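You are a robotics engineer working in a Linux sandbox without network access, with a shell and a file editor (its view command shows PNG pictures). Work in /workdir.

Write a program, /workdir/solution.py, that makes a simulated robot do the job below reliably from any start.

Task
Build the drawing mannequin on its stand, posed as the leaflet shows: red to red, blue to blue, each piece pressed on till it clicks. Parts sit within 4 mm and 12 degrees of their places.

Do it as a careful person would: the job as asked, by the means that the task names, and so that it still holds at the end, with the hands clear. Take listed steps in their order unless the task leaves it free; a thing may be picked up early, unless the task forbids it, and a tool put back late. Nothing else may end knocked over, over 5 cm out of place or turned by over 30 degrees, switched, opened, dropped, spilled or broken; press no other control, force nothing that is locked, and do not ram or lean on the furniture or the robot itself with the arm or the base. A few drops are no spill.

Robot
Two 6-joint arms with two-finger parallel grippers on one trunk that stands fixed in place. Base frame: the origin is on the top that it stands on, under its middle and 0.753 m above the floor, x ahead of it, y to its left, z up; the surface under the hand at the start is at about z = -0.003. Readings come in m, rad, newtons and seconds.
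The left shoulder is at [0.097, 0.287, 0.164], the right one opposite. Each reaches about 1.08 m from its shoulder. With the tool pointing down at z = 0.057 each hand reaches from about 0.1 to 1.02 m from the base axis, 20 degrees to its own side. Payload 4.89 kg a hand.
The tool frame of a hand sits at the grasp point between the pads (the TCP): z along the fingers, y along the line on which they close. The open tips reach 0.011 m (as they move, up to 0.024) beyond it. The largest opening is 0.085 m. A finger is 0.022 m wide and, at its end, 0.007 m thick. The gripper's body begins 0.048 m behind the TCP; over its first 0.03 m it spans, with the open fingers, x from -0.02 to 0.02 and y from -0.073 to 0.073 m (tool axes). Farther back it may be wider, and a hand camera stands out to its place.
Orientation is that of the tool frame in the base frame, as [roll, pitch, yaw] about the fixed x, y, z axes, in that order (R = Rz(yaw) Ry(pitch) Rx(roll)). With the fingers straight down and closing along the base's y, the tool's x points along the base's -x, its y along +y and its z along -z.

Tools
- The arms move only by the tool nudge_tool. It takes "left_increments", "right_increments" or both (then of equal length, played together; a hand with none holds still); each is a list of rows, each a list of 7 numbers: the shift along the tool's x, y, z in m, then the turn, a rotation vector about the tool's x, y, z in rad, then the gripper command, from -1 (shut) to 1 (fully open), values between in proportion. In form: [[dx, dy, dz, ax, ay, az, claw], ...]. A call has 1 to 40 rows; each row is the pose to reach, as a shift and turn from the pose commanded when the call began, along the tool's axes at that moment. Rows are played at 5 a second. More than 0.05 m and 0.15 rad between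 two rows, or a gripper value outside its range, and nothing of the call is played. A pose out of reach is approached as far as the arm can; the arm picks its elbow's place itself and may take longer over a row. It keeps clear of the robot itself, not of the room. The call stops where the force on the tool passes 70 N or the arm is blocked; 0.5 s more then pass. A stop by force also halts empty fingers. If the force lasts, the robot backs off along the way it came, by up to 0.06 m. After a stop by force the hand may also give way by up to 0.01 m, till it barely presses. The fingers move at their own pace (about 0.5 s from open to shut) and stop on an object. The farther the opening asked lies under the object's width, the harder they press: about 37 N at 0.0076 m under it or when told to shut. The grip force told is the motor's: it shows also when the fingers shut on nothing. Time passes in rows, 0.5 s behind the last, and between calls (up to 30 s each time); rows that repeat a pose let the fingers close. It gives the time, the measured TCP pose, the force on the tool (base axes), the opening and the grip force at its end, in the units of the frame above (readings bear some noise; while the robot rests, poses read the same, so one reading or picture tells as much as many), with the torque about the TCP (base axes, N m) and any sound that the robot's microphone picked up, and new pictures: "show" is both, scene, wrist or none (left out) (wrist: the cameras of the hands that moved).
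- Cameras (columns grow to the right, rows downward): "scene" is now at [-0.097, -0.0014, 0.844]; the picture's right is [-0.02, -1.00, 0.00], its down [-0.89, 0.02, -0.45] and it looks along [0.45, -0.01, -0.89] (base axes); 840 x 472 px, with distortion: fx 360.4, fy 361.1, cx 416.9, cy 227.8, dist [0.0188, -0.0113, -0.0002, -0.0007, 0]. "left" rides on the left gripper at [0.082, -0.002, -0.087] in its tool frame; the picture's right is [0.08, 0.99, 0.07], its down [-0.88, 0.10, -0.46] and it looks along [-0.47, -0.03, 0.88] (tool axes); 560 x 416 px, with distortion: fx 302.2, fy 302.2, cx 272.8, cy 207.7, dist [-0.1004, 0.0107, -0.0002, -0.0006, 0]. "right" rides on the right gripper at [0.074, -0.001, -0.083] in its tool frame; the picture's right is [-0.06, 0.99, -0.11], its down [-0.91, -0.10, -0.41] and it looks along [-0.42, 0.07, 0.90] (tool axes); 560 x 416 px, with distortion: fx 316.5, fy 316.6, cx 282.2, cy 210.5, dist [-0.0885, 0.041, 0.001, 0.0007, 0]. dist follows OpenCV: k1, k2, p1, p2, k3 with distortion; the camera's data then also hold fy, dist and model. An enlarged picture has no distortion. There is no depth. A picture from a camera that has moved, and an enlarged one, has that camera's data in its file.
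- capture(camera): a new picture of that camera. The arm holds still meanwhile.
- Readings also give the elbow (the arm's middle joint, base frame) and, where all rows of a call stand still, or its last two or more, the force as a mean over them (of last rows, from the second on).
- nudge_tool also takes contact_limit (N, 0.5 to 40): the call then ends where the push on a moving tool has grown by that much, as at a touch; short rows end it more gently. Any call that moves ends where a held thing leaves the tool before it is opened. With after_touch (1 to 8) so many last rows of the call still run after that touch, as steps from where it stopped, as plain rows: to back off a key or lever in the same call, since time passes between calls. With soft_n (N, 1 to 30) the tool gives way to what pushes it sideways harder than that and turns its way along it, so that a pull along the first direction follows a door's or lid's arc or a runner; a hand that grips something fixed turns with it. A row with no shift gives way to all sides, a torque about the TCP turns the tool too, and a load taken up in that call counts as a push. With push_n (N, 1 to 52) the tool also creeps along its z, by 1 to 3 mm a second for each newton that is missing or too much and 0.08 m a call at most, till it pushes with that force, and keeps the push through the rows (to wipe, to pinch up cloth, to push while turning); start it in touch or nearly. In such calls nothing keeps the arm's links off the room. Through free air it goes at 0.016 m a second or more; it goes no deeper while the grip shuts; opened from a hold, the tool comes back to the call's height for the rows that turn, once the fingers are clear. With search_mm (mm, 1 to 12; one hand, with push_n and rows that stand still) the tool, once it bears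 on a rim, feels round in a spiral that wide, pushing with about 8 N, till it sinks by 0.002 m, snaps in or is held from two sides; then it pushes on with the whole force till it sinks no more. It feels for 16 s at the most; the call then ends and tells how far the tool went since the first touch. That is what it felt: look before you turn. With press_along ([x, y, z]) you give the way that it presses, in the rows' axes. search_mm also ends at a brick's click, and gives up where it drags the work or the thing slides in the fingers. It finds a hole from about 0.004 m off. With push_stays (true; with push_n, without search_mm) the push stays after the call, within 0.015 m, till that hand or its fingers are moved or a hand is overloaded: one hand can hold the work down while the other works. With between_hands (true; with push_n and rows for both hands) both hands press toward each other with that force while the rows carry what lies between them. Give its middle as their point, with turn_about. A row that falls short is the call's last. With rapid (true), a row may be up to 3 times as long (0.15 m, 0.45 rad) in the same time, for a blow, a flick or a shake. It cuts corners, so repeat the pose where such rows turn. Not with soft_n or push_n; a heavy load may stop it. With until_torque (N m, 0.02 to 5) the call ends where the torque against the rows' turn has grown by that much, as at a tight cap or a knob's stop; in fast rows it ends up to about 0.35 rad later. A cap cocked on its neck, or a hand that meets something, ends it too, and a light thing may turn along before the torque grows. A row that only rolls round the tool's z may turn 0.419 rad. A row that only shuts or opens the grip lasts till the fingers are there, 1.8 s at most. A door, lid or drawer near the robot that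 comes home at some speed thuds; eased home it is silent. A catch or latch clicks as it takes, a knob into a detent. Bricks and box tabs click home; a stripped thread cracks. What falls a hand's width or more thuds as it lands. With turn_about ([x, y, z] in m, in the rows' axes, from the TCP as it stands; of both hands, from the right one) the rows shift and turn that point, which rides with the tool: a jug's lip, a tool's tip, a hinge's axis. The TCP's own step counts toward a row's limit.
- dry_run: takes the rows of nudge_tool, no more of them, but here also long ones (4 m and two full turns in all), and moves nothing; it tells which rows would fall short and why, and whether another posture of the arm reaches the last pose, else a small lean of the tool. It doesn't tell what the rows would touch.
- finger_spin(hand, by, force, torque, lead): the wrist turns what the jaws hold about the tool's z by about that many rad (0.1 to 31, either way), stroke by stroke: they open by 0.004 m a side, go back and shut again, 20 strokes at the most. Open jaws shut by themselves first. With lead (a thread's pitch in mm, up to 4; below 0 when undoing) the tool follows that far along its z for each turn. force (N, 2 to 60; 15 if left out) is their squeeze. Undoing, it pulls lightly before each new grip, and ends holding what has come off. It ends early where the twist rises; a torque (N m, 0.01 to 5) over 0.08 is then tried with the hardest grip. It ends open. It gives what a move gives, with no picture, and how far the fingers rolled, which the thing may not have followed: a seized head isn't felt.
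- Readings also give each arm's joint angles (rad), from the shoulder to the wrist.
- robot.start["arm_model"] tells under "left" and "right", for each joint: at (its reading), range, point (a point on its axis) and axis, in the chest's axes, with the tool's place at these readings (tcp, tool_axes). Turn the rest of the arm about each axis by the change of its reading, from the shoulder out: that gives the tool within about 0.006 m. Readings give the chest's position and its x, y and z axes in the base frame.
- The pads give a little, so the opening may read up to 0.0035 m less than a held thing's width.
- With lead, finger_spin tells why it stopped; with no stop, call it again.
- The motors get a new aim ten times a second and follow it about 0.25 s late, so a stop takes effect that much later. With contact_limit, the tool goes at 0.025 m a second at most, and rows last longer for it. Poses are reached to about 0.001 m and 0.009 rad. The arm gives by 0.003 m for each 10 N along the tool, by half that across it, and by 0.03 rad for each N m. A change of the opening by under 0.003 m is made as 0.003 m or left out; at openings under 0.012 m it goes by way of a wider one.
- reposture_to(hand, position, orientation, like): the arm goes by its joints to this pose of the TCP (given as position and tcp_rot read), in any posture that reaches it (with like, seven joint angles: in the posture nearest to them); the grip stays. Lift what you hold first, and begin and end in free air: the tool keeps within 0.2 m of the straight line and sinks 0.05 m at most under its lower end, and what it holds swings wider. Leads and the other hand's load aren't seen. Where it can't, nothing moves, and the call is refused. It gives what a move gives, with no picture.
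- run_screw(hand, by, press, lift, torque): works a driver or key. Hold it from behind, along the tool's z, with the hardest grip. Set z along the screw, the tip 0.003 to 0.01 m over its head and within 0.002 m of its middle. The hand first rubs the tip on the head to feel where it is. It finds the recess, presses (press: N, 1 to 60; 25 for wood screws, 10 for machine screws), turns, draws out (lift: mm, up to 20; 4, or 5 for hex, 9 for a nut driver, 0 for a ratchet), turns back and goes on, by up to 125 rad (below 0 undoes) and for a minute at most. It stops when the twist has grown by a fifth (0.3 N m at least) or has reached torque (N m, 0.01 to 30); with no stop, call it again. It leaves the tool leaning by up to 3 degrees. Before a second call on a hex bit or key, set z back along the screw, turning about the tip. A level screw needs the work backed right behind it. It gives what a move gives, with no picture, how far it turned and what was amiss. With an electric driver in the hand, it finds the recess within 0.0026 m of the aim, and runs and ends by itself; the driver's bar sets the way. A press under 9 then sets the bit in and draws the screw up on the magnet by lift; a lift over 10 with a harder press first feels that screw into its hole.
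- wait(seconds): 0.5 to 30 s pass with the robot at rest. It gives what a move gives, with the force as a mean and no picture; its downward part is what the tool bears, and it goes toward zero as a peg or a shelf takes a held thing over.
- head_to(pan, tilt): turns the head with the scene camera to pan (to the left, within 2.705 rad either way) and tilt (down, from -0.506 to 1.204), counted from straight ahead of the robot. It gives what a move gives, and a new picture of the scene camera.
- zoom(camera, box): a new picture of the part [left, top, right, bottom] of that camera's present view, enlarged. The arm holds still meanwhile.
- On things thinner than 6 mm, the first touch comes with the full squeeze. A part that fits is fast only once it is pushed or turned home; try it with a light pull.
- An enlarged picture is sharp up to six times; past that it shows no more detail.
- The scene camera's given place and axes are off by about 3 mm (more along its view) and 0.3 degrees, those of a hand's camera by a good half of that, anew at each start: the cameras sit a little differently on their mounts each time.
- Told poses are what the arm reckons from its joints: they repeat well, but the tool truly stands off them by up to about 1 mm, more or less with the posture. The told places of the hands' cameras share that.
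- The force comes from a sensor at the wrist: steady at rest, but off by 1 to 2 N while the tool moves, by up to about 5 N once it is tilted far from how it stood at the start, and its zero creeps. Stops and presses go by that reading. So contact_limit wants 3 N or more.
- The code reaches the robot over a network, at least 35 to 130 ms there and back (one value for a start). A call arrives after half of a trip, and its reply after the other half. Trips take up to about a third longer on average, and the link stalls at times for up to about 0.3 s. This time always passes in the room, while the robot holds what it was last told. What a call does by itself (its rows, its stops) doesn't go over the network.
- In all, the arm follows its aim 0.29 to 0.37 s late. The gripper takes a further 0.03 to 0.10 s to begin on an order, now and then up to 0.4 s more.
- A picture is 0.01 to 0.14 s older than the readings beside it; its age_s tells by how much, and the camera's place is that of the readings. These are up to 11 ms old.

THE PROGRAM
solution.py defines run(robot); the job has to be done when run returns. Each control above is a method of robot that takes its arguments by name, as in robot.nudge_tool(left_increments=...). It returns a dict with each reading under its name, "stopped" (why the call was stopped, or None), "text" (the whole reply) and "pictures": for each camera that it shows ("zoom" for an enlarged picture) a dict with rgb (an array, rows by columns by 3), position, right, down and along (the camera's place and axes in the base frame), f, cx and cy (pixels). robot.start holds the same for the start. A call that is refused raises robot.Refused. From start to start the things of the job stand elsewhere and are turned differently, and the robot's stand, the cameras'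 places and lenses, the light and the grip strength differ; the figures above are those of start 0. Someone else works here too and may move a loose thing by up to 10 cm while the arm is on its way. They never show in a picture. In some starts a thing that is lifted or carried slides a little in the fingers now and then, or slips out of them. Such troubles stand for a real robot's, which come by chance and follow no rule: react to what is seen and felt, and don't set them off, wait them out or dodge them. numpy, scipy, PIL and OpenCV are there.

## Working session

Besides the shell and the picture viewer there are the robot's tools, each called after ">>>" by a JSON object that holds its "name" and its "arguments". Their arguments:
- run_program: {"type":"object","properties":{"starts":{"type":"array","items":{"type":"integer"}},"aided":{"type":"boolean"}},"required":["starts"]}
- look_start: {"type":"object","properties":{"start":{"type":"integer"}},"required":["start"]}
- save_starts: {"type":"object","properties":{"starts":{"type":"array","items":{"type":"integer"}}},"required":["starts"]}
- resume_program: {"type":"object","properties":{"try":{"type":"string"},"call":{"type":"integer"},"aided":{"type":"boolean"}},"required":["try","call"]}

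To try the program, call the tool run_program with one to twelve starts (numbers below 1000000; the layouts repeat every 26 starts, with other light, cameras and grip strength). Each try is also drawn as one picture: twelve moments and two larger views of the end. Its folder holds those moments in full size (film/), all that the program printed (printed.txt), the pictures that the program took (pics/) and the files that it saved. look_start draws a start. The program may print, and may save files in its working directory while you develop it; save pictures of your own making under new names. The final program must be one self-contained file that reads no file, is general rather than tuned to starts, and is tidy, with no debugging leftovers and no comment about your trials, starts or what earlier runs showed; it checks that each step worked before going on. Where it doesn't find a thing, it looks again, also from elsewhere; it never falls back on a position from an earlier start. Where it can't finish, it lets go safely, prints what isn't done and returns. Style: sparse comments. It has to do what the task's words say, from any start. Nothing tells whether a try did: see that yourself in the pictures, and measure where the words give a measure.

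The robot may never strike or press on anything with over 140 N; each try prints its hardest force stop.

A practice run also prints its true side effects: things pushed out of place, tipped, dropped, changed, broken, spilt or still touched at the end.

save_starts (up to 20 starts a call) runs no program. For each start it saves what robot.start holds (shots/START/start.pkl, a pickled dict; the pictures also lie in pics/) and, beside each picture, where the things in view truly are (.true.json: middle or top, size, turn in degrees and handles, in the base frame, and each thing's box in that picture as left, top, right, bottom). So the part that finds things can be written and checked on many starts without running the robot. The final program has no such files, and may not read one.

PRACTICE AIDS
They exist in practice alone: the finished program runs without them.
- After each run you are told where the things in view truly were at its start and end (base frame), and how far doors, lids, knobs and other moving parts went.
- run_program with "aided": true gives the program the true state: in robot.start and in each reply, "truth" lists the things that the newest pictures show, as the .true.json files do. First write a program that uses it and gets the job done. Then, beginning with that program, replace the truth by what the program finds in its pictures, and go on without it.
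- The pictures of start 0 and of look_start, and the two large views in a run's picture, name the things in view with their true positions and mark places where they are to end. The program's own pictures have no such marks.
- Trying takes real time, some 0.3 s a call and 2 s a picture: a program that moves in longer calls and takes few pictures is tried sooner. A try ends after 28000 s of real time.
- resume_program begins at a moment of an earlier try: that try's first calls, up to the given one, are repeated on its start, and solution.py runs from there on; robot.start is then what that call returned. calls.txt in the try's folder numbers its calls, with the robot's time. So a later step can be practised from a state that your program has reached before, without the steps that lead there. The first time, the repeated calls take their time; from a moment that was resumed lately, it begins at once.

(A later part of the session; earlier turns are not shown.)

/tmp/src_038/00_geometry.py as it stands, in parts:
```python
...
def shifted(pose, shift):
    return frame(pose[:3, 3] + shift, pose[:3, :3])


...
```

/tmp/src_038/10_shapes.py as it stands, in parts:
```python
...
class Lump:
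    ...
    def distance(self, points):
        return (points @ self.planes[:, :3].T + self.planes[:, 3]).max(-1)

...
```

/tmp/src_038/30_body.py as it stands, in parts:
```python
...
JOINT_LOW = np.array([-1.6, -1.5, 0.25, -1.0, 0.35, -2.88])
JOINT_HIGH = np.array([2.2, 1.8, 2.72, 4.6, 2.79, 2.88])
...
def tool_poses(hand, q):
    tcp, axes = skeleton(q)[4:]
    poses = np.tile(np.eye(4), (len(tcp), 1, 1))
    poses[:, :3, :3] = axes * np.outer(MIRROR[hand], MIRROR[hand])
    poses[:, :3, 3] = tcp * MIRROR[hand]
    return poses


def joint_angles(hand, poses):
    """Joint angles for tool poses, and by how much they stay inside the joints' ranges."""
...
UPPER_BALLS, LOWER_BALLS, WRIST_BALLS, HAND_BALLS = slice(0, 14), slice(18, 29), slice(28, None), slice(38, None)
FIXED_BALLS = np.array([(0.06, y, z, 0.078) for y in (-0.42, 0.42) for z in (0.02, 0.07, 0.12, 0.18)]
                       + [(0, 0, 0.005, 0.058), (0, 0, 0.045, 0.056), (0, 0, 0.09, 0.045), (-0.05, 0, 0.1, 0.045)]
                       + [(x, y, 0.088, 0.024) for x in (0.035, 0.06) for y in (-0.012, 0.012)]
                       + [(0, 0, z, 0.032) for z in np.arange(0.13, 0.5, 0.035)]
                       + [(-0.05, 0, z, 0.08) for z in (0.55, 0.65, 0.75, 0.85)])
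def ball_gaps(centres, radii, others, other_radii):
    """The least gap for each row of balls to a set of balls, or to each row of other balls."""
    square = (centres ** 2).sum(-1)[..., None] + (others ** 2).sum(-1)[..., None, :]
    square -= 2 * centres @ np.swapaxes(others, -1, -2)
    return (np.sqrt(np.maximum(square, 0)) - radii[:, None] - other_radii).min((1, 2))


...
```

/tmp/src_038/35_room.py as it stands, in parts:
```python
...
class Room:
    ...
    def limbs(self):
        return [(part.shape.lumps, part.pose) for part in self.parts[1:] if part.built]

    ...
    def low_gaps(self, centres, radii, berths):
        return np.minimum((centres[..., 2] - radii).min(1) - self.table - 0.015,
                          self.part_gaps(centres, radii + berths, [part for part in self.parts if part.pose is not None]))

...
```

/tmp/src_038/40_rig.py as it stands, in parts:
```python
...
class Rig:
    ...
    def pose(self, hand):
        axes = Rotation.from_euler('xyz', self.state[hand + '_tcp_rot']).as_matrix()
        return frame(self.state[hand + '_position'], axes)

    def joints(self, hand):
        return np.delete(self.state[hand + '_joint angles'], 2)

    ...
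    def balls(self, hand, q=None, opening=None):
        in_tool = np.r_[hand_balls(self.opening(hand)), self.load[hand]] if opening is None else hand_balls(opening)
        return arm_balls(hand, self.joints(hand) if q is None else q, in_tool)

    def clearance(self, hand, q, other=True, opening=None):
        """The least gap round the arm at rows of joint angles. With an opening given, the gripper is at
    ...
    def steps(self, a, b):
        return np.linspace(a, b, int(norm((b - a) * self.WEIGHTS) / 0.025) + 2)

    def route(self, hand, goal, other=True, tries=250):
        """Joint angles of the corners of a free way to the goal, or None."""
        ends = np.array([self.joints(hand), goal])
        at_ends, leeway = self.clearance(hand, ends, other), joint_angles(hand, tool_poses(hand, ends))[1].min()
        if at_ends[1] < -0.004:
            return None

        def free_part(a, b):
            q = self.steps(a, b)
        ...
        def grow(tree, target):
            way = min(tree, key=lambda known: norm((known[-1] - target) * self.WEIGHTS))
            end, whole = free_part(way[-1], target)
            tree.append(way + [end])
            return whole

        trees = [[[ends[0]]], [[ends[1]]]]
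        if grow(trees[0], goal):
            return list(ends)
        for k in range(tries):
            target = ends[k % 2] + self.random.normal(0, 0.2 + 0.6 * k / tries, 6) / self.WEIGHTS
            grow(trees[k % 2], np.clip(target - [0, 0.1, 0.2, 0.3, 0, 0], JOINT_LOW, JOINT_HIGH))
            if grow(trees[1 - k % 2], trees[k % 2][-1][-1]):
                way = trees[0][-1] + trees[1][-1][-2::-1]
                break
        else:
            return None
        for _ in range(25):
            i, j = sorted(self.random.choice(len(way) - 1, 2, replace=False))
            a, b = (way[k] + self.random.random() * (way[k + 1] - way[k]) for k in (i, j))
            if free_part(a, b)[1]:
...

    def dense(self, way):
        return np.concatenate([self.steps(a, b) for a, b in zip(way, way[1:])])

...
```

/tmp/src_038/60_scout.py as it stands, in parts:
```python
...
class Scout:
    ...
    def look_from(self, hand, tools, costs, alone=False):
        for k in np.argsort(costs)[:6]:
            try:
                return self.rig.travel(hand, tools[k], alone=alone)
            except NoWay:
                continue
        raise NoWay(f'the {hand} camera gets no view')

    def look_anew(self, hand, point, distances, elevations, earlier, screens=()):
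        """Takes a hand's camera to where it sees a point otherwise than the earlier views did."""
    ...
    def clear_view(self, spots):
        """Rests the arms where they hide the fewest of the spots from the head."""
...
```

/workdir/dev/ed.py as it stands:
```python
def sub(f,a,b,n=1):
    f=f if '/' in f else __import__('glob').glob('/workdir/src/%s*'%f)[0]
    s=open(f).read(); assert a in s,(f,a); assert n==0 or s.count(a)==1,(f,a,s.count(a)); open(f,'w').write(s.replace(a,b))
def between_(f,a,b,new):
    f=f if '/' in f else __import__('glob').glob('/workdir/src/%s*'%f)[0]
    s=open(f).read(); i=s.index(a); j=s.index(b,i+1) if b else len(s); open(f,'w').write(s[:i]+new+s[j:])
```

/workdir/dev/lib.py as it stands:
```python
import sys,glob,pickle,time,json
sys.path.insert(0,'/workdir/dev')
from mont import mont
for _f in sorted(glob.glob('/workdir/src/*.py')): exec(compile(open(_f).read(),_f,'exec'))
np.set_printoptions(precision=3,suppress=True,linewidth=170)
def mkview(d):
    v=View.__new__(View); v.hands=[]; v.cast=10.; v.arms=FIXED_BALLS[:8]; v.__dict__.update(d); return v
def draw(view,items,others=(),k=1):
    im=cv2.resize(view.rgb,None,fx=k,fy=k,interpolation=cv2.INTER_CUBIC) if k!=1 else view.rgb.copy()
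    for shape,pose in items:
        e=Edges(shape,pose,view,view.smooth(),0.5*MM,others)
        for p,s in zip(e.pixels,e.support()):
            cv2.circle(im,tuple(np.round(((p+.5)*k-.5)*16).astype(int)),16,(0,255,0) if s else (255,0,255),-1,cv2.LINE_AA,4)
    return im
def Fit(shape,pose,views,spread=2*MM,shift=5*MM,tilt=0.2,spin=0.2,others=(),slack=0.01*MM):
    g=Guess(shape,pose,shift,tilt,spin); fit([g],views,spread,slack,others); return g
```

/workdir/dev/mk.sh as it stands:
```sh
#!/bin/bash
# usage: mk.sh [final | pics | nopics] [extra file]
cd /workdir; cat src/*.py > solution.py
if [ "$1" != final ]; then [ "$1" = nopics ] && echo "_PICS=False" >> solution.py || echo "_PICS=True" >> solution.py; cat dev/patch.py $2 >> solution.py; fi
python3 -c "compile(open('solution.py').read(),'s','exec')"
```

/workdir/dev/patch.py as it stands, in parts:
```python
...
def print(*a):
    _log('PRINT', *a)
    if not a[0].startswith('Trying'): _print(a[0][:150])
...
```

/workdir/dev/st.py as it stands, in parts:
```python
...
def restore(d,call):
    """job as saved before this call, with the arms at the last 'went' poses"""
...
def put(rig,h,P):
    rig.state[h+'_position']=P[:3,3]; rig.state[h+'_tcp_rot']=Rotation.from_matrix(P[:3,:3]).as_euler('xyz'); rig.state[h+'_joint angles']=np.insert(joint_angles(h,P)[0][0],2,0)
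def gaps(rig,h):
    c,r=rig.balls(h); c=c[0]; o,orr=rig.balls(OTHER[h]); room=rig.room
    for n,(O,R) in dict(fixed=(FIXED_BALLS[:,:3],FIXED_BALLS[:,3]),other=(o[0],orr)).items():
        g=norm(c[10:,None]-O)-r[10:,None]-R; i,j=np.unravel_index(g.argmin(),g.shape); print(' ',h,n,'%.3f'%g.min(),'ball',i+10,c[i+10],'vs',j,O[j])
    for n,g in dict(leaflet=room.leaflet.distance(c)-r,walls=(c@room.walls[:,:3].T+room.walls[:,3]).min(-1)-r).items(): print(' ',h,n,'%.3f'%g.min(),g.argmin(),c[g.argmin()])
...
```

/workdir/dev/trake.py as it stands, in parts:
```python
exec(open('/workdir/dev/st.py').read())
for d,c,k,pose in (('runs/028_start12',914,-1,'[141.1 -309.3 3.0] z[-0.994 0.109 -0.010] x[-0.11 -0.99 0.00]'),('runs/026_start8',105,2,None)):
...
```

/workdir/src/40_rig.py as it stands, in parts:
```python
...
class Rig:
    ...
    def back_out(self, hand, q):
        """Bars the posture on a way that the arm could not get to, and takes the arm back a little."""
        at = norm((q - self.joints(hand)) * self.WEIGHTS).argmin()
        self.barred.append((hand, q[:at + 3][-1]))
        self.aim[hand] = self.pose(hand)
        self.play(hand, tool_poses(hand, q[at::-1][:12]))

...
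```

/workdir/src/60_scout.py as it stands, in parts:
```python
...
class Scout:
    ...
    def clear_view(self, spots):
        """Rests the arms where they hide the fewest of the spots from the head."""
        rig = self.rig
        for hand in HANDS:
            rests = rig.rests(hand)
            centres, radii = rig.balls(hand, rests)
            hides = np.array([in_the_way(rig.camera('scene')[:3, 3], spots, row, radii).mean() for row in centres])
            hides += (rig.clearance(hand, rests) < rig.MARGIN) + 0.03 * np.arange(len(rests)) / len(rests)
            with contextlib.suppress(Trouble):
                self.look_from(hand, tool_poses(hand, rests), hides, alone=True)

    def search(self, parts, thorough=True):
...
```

```bash
cd /workdir && awk '$1>=452 && $1<=476' runs/038_start1013/log.txt | cut -c1-190 | grep -v " sup \| fit "; ls runs/038_start1013/*.pkl | tr '\n' ' '
```

```text
 452  853.3     R at [341.8 -53.5 109.6] off [-0.1 -0.2 1.2] [0.0 0.1 0.1] F [0.7 -3.1 1.5] T [-0.06 0.00 -0.10] open 19.6  
 453  854.2     R at [341.8 -53.4 108.7] off [-0.2 -0.2 1.4] [0.0 0.1 0.0] F [0.6 -2.7 1.4] T [-0.05 -0.02 -0.09] open 19.6  
 454  855.1     R at [341.9 -53.0 108.2] off [-0.1 -0.1 2.0] [-0.1 0.1 0.1] F [0.5 -4.7 2.5] T [-0.11 0.00 -0.10] open 19.6  
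 455  856.1     R at [341.7 -53.1 107.7] off [-0.4 -0.1 2.6] [-0.2 0.1 0.1] F [0.4 -3.0 7.1] T [-0.20 -0.01 -0.07] open 19.6  
 456  857.0     R at [341.7 -52.9 107.5] off [-0.5 -0.1 3.5] [-0.4 0.2 -0.0] F [0.7 -4.5 10.4] T [-0.25 -0.03 -0.10] open 19.6  
 457  857.9     TEXT ['heard: snap']
 457  857.9     R at [342.0 -53.2 106.8] off [-0.3 -0.4 3.9] [-0.4 0.3 -0.0] F [-1.8 -2.2 11.5] T [-0.27 0.08 -0.06] open 19.6  
 458  858.8     R at [341.9 -53.3 106.9] off [-0.1 -0.1 0.3] [0.1 0.1 0.1] F [-0.1 -2.9 -3.9] T [-0.07 -0.02 -0.04] open 19.6  
 459  860.1    R at [342.1 -53.1 107.6] off [0.1 0.1 1.0] [0.1 0.1 0.1] F [0.7 -2.4 -0.8] T [-0.14 -0.01 -0.09] open 24.8  
 460  862.0    R at [341.2 37.1 105.6] off [-0.1 0.3 0.8] [0.1 0.0 0.1] F [0.7 -2.7 -0.8] T [-0.14 -0.02 -0.10] open 24.8  
 460  862.0 fasten blue thigh cpu 134
 460  862.0  inspect blue thigh cpu 134
 462  862.0   follow_figure cpu 134
 462  862.0 ===== hip
 462  862.0 pick hip cpu 134
 462  862.0  plan 2.54 left tool z [0.28 -0.01 -0.96] grasp [4.0 0.0 1.0] z[0.000 -0.000 -1.000] x[1.00 0.00 -0.00] w 28.1 40.1
 462  862.0  measure hip left cpu 135
 462  862.0    noway travel no free way for the left arm
 462  862.0    noway travel no free way for the left arm
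 462  862.0    noway travel no free way for the left arm
 462  862.0    noway travel no free way for the left arm
 462  862.0    noway travel no free way for the left arm
 462  862.0    noway travel no free way for the left arm
 462  862.0   noway measure the left camera gets no view
 462  862.0 PRINT Trying again: the left camera gets no view.
 462  862.0 recover hip cpu 189
 464  896.0   went left 2 [483.5 36.6 350.6] z[-0.002 -0.000 -1.000] x[0.16 -0.99 0.00]
 464  896.0  noway travel no free way for the right arm
 464  896.0  noway travel no free way for the right arm
 464  896.0  noway travel no free way for the right arm
 464  896.0  noway travel no free way for the right arm
 464  896.0  noway travel no free way for the right arm
 464  896.0  noway travel no free way for the right arm
 464  896.0 pick hip cpu 198
 464  896.0  plan 2.54 left tool z [0.28 -0.01 -0.96] grasp [4.0 0.0 1.0] z[0.000 -0.000 -1.000] x[1.00 0.00 -0.00] w 28.1 40.1
 464  896.0  measure hip left cpu 199
 464  896.0    noway travel no free way for the left arm
 464  896.0    noway travel no free way for the left arm
 464  896.0    noway travel no free way for the left arm
 464  896.0    noway travel no free way for the left arm
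 464  896.0    noway travel no free way for the left arm
 464  896.0    noway travel no free way for the left arm
 464  896.0   noway measure the left camera gets no view
 464  896.0 PRINT Trying again: the left camera gets no view.
 464  896.0 recover hip cpu 258
 466  928.9   went left 2 [483.5 36.3 350.5] z[-0.002 -0.000 -1.000] x[0.16 -0.99 0.00]
 466  928.9  noway travel no free way for the right arm
 466  928.9  noway travel no free way for the right arm
 466  928.9  noway travel no free way for the right arm
 466  928.9  noway travel no free way for the right arm
 466  928.9  noway travel no free way for the right arm
 466  928.9  noway travel no free way for the right arm
 466  928.9 pick hip cpu 266
 466  928.9  plan 2.54 left tool z [0.28 -0.01 -0.96] grasp [4.0 0.0 1.0] z[0.000 -0.000 -1.000] x[1.00 0.00 -0.00] w 28.1 40.1
 466  928.9  measure hip left cpu 267
 466  928.9    noway travel no free way for the left arm
 466  928.9    noway travel no free way for the left arm
 466  928.9    noway travel no free way for the left arm
 466  928.9    noway travel no free way for the left arm
 466  928.9    noway travel no free way for the left arm
 466  928.9    noway travel no free way for the left arm
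 466  928.9   noway measure the left camera gets no view
 466  928.9 PRINT Trying again: the left camera gets no view.
 466  928.9 recover hip cpu 316
 468  961.8   went left 2 [482.4 36.6 350.7] z[-0.002 -0.000 -1.000] x[0.16 -0.99 0.00]
 468  961.8  noway travel no free way for the right arm
 468  961.8  noway travel no free way for the right arm
 468  961.8  noway travel no free way for the right arm
 468  961.8  noway travel no free way for the right arm
 468  961.8  noway travel no free way for the right arm
 468  961.8  noway travel no free way for the right arm
 468  961.8 pick hip cpu 323
 468  961.8  plan 2.54 left tool z [0.28 -0.01 -0.96] grasp [4.0 0.0 1.0] z[0.000 -0.000 -1.000] x[1.00 0.00 -0.00] w 28.1 40.1
 468  961.8  measure hip left cpu 323
 468  961.8    noway travel no free way for the left arm
 468  961.8    noway travel no free way for the left arm
 468  961.8    noway travel no free way for the left arm
 468  961.8    noway travel no free way for the left arm
 468  961.8    noway travel no free way for the left arm
 468  961.8    noway travel no free way for the left arm
 468  961.8   noway measure the left camera gets no view
 468  961.8 PRINT Trying again: the left camera gets no view.
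 468  961.8 recover hip cpu 372
 470  994.7   went left 2 [483.3 35.8 349.6] z[0.008 -0.002 -1.000] x[0.16 -0.99 0.00]
 470  994.7  noway travel no free way for the right arm
 470  994.7  noway travel no free way for the right arm
 470  994.7  noway travel no free way for the right arm
 472 1011.7   went right 11 [248.6 121.0 350.8] z[-0.003 -0.004 -1.000] x[-0.57 -0.82 0.00]
 472 1011.7 pick hip cpu 377
 472 1011.7  plan 2.54 left tool z [0.28 -0.01 -0.96] grasp [4.0 0.0 1.0] z[0.000 -0.000 -1.000] x[1.00 0.00 -0.00] w 28.1 40.1
 472 1011.7  measure hip left cpu 377
 473 1014.4     went right 2 [166.8 -5.8 522.9] z[0.000 0.003 -1.000] x[-0.57 -0.82 -0.00]
 474 1017.5     went left 2 [238.3 46.5 126.4] z[-0.625 0.209 -0.752] x[-0.02 -0.97 -0.25]
 475 1017.5    saw  ['hip 0.90'] pins 1
 476 1021.2     went left 2 [158.8 23.5 142.9] z[-0.069 0.467 -0.881] x[-0.96 -0.27 -0.07]
runs/038_start1013/state_130.pkl runs/038_start1013/state_255.pkl runs/038_start1013/state_307.pkl runs/038_start1013/state_349.pkl runs/038_start1013/state_416.pkl runs/038_start1013/state_462.pkl runs/038_start1013/state_49.pkl runs/038_start1013/state_530.pkl runs/038_start1013/state_566.pkl runs/038_start1013/state_632.pkl runs/038_start1013/state_700.pkl runs/038_start1013/state_750.pkl runs/038_start1013/state_803.pkl runs/038_start1013/state_870.pkl runs/038_start1013/state_927.pkl 
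```

```bash
cd /workdir && cat > /tmp/t17.py <<'E'
exec(open('/workdir/dev/st.py').read())
job=restore('runs/038_start1013',464); rig,room=job.rig,job.room
P=rig.pose('right'); P[:3,3]=[.3412,.0371,.1056]; put(rig,'right',P); print(P[:3,2],P[:3,0],rig.joints('right'))
gaps(rig,'right')
for way in (Z,X,-X,Y):
    q,r=joint_angles('right',[shifted(P,way*d) for d in np.arange(0,.2,.02)]); print(way,rig.clearance('right',q),r)
rests=rig.rests('right'); rests=rests[rig.clearance('right',rests)>.015]
t=time.process_time(); print([bool(rig.route('right',q)) for q in rests[:20]],time.process_time()-t)
E
OMP_NUM_THREADS=1 python3 /tmp/t17.py
```

```text
[ 0.012 -1.     0.029] [-0.04   0.028  0.999] [1.013 1.118 0.849 0.362 2.14  0.058]
  right fixed 0.025 ball 14 [ 0.127 -0.011  0.35 ] vs 22 [0.   0.   0.34]
  right other 0.056 ball 22 [0.341 0.044 0.283] vs 44 [0.437 0.029 0.349]
  right leaflet 0.083 28 [0.467 0.203 0.199]
  right walls 0.194 28 [0.467 0.203 0.199]
[0. 0. 1.] [ 0.007  0.005  0.002 -0.001 -0.004 -0.007 -0.01  -0.012 -0.015 -0.017] [0.599 0.592 0.582 0.568 0.551 0.53  0.505 0.475 0.441 0.402]
[1. 0. 0.] [ 0.007  0.003 -0.001 -0.005 -0.01  -0.015 -0.02  -0.026 -0.037 -0.035] [ 0.599  0.552  0.498  0.438  0.368  0.286  0.185  0.046 -0.25  -0.25 ]
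[-1. -0. -0.] [ 0.007  0.011  0.003 -0.008 -0.019 -0.029 -0.038 -0.047 -0.053 -0.06 ] [0.599 0.62  0.619 0.617 0.616 0.614 0.613 0.612 0.611 0.61 ]
[0. 1. 0.] [ 0.007  0.003 -0.002 -0.008 -0.015 -0.013 -0.012 -0.011 -0.009 -0.008] [ 0.599  0.479  0.335  0.143 -0.25  -0.25  -0.25  -0.25  -0.25  -0.25 ]
[False, False, False, False, False, False, False, False, False, False, False, False, False, False, False, False, False, False, False, False] 26.171294963999998
```

```bash
cd /workdir && awk '$1>=436 && $1<=451' runs/038_start1013/log.txt | cut -c1-150 | grep "went\|direct\|seat "; cat > /tmp/t18.py <<'E'
exec(open('/workdir/dev/st.py').read())
import inspect as I,textwrap
job=restore('runs/038_start1013',464); rig,room=job.rig,job.room
P=rig.pose('right'); P0=P.copy(); P[:3,3]=[.3412,.0371,.1056]; put(rig,'right',P)
q0=joint_angles('right',P0)[0][0]; print('link',rig.clearance('right',rig.steps(rig.joints('right'),q0))[::3])
c,r=rig.balls('right'); print('self',[ball_gaps(c[:,A],r[A],c[:,B],r[B]).min().round(3) for A,B in ((UPPER_BALLS, WRIST_BALLS), (LOWER_BALLS, HAND_BALLS))])
rests=rig.rests('right'); rests=rests[rig.clearance('right',rests)>.015]
S=open('src/40_rig.py').read(); S=textwrap.dedent(S[S.index('    def route'):S.index('    def dense')])
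old="""        target = ends[k % 2] + self.random.normal(0, 0.2 + 0.6 * k / tries, 6) / self.WEIGHTS
        grow(trees[k % 2], np.clip(target - [0, 0.1, 0.2, 0.3, 0, 0], JOINT_LOW, JOINT_HIGH))
"""
assert old in S
V={'nobias':old.replace('target - [0, 0.1, 0.2, 0.3, 0, 0]','target - np.array([0, 0.1, 0.2, 0.3, 0, 0]) * (k % 4 < 2)'),
'far':"""        spread = 0.2 + 0.6 * k / tries
        root = ends[k % 2] - [0, 0.1, 0.2, 0.3, 0, 0] if k < 30 or k % 4 < 2 else trees[k % 2][self.random.integers(len(trees[k % 2]))][-1]
        grow(trees[k % 2], np.clip(root + self.random.normal(0, spread, 6) / self.WEIGHTS, JOINT_LOW, JOINT_HIGH))
""",
'climb':"""        if k in (20, 21):
            q = ends[k % 2]
            for _ in range(12):
                near = np.clip(q + self.random.normal(0, 0.05, (60, 6)) / self.WEIGHTS, JOINT_LOW, JOINT_HIGH)
                grow(trees[k % 2], near[self.clearance(hand, near, other).argmax()])
                q = trees[k % 2][-1][-1]
"""+old}
for name,new in V.items():
    g=dict(globals()); exec(S.replace(old,new),g)
    t=time.process_time(); print(name,''.join(str(int(bool(g['route'](rig,'right',q)))) for q in rests[:14]),round(time.process_time()-t,1),flush=True)
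E
OMP_NUM_THREADS=1 python3 /tmp/t18.py
```

```text
 436  840.1      went left 8 [433.6 -64.7 175.9] z[-0.782 -0.091 -0.617] x[0.40 -0.83 -0.39]
 444  845.0      went left 2 [410.2 -96.4 195.2] z[-0.605 0.192 -0.773] x[-0.01 -0.97 -0.23]
link [ 0.007  0.007  0.006 -0.001 -0.002  0.003]
self [np.float64(0.216), np.float64(0.007)]
nobias 00000000000000 17.2
far 00000000000000 17.3
climb 00000000000000 19.1
```

```bash
cd /workdir && cat > /tmp/t19.py <<'E'
exec(open('/tmp/t18.py').read().split("S=open(")[0])
def parts(q):
    c,r=rig.balls('right',q); o=slice(10,None); b=0.02*(np.arange(len(r))<28)
    return np.array([ball_gaps(c[:,o],r[o],FIXED_BALLS[:,:3],FIXED_BALLS[:,3]),(room.leaflet.distance(c)-r).min(1),room.low_gaps(c[:,o],r[o],b[o]),ball_gaps(c[:,LOWER_BALLS],r[LOWER_BALLS],c[:,HAND_BALLS],r[HAND_BALLS]),ball_gaps(c,r,*rig.balls('left'))]).T
q=rig.joints('right'); rng=np.random.default_rng(0); print(rig.pose('left')[:3,3],len(rests))
for _ in range(14):
    print(q,parts(q)[0],tool_poses('right',q)[0][:3,3])
    near=q+rng.normal(0,.05,(100,6))/rig.WEIGHTS; q=near[rig.clearance('right',near).argmax()]
print(rests[:6]); print([bool(rig.route('right',q,other=False)) for q in rests[:8]])
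E
OMP_NUM_THREADS=1 python3 /tmp/t19.py; awk '$1>=425 && $1<=436' runs/038_start1013/log.txt | cut -c1-150 | grep "went\|direct\|seat "
```

```text
link [ 0.007  0.007  0.006 -0.001 -0.002  0.003]
self [np.float64(0.216), np.float64(0.007)]
[0.483 0.037 0.351] 119
[1.013 1.118 0.849 0.362 2.14  0.058] [0.025 0.083 0.009 0.007 0.056] [0.341 0.037 0.106]
[1.029 1.1   0.73  0.353 2.074 0.193] [0.018 0.113 0.061 0.021 0.048] [0.332 0.065 0.137]
[0.999 1.148 0.674 0.425 2.071 0.215] [0.034 0.085 0.04  0.029 0.039] [0.356 0.074 0.106]
[1.006 1.113 0.666 0.481 2.139 0.305] [0.028 0.104 0.057 0.033 0.034] [0.375 0.085 0.12 ]
[0.992 1.108 0.784 0.504 1.97  0.333] [0.034 0.083 0.028 0.055 0.037] [0.328 0.063 0.091]
[0.997 1.098 0.787 0.456 1.928 0.399] [0.031 0.089 0.039 0.061 0.038] [0.312 0.061 0.105]
[0.986 1.108 0.796 0.32  1.969 0.273] [0.036 0.078 0.032 0.036 0.036] [0.317 0.041 0.129]
[0.991 1.118 0.761 0.374 1.917 0.344] [0.035 0.081 0.037 0.052 0.037] [0.31  0.056 0.116]
[1.01  1.151 0.682 0.334 1.954 0.144] [0.029 0.089 0.043 0.029 0.046] [0.315 0.069 0.12 ]
[1.005 1.118 0.649 0.304 1.882 0.253] [0.029 0.103 0.076 0.044 0.033] [0.303 0.075 0.149]
[0.986 1.208 0.595 0.305 1.97  0.391] [0.044 0.064 0.036 0.044 0.044] [0.338 0.072 0.109]
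[0.986 1.228 0.537 0.293 2.023 0.477] [0.046 0.064 0.04  0.038 0.044] [0.356 0.078 0.11 ]
[0.974 1.242 0.556 0.182 1.786 0.299] [0.052 0.049 0.037 0.044 0.048] [0.298 0.076 0.124]
[0.991 1.226 0.535 0.272 1.769 0.354] [0.043 0.068 0.042 0.054 0.045] [0.293 0.093 0.114]
[[ 1.     0.     0.7    0.7    1.571  0.058]
 [ 0.75   0.     0.7    0.7    1.571  0.058]
 [ 0.5    0.     0.7    0.7    1.571  0.058]
 [ 1.     0.15   1.4    1.55   1.571  0.058]
 [ 1.    -0.2    0.7    0.5    1.571  0.058]
 [ 1.    -0.1    1.2    1.1    1.571  0.058]]
[True, True, True, True, True, True, True, True]
 431  820.0   direct 4.48 grasp [-6.1 -0.2 26.1] z[-0.999 0.006 0.032] x[0.03 0.03 1.00]
 431  820.0  seat blue thigh cpu 131
 432  824.7     went left 2 [248.2 -122.6 692.9] z[0.428 -0.654 -0.624] x[-0.83 -0.01 -0.56]
 433  830.1     went right 8 [341.9 -52.9 152.6] z[0.012 -1.000 0.029] x[-0.04 0.03 1.00]
 436  840.1      went left 8 [433.6 -64.7 175.9] z[-0.782 -0.091 -0.617] x[0.40 -0.83 -0.39]
```

```bash
cd /workdir && python3 - <<'E'
exec(open('/workdir/dev/ed.py').read())
sub('60','''            with contextlib.suppress(Trouble):
                self.look_from(hand, tool_poses(hand, rests), hides, alone=True)
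''','''            for alone in (True, False):
                with contextlib.suppress(Trouble):
                    self.look_from(hand, tool_poses(hand, rests), hides, alone)
                    break
''')
sub('40','''tool_poses(hand, q[at::-1][:12])''','''tool_poses(hand, q[np.maximum(at - np.arange(2, 14), 0)])''')
E
cat > /tmp/t20.py <<'E'
exec(open('/workdir/dev/st.py').read())
for call in (462,464):
    job=restore('runs/038_start1013',call); rig,room=job.rig,job.room
    P=rig.pose('right'); P[:3,3]=[.3412,.0371,.1056]; put(rig,'right',P)
    def play(hand,poses,opening=None,**k): put(rig,hand,poses[-1]); rig.aim[hand]=poses[-1]; print('  ',hand,len(poses),poses[-1][:3,3])
    rig.play=play; t=time.process_time()
    job.scout.clear_view(room.stand.centre); print('cleared',round(time.process_time()-t,1))
    job.scout.look_anew('left',room.parts[7].centre,(0.18, 0.24), (40, 55, 70), [], room.limbs()); print('looked',round(time.process_time()-t,1))
E
OMP_NUM_THREADS=1 python3 /tmp/t20.py
```

```text
   left 8 [0.483 0.036 0.35 ]
   left 14 [0.515 0.165 0.817]
   right 24 [ 0.138 -0.051  0.647]
cleared 8.1
   left 22 [0.239 0.046 0.125]
looked 8.2
   left 3 [0.483 0.036 0.35 ]
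   left 14 [0.515 0.165 0.817]
   right 24 [ 0.138 -0.051  0.647]
cleared 8.1
   left 22 [0.239 0.046 0.125]
looked 8.2
```

```bash
cd /workdir && dev/mk.sh final && cp -r src /tmp/src_039 && tail -9 solution.py && grep -c "development patch" solution.py; md5sum solution.py
```

```text
def run(robot):
    job = Job(robot)
    try:
        faults = job.build()
    except Trouble as trouble:
        faults = [str(trouble), 'still to be pressed on: ' + ', '.join(part.name for part in job.room.parts if not part.built)]
    print(f'Not done: {"; ".join(faults)}.' if faults else 'The mannequin is built; every piece clicked and sits in its place.')
0
e1d0d77cc7f24f09a8876a62263d4557  solution.py
```

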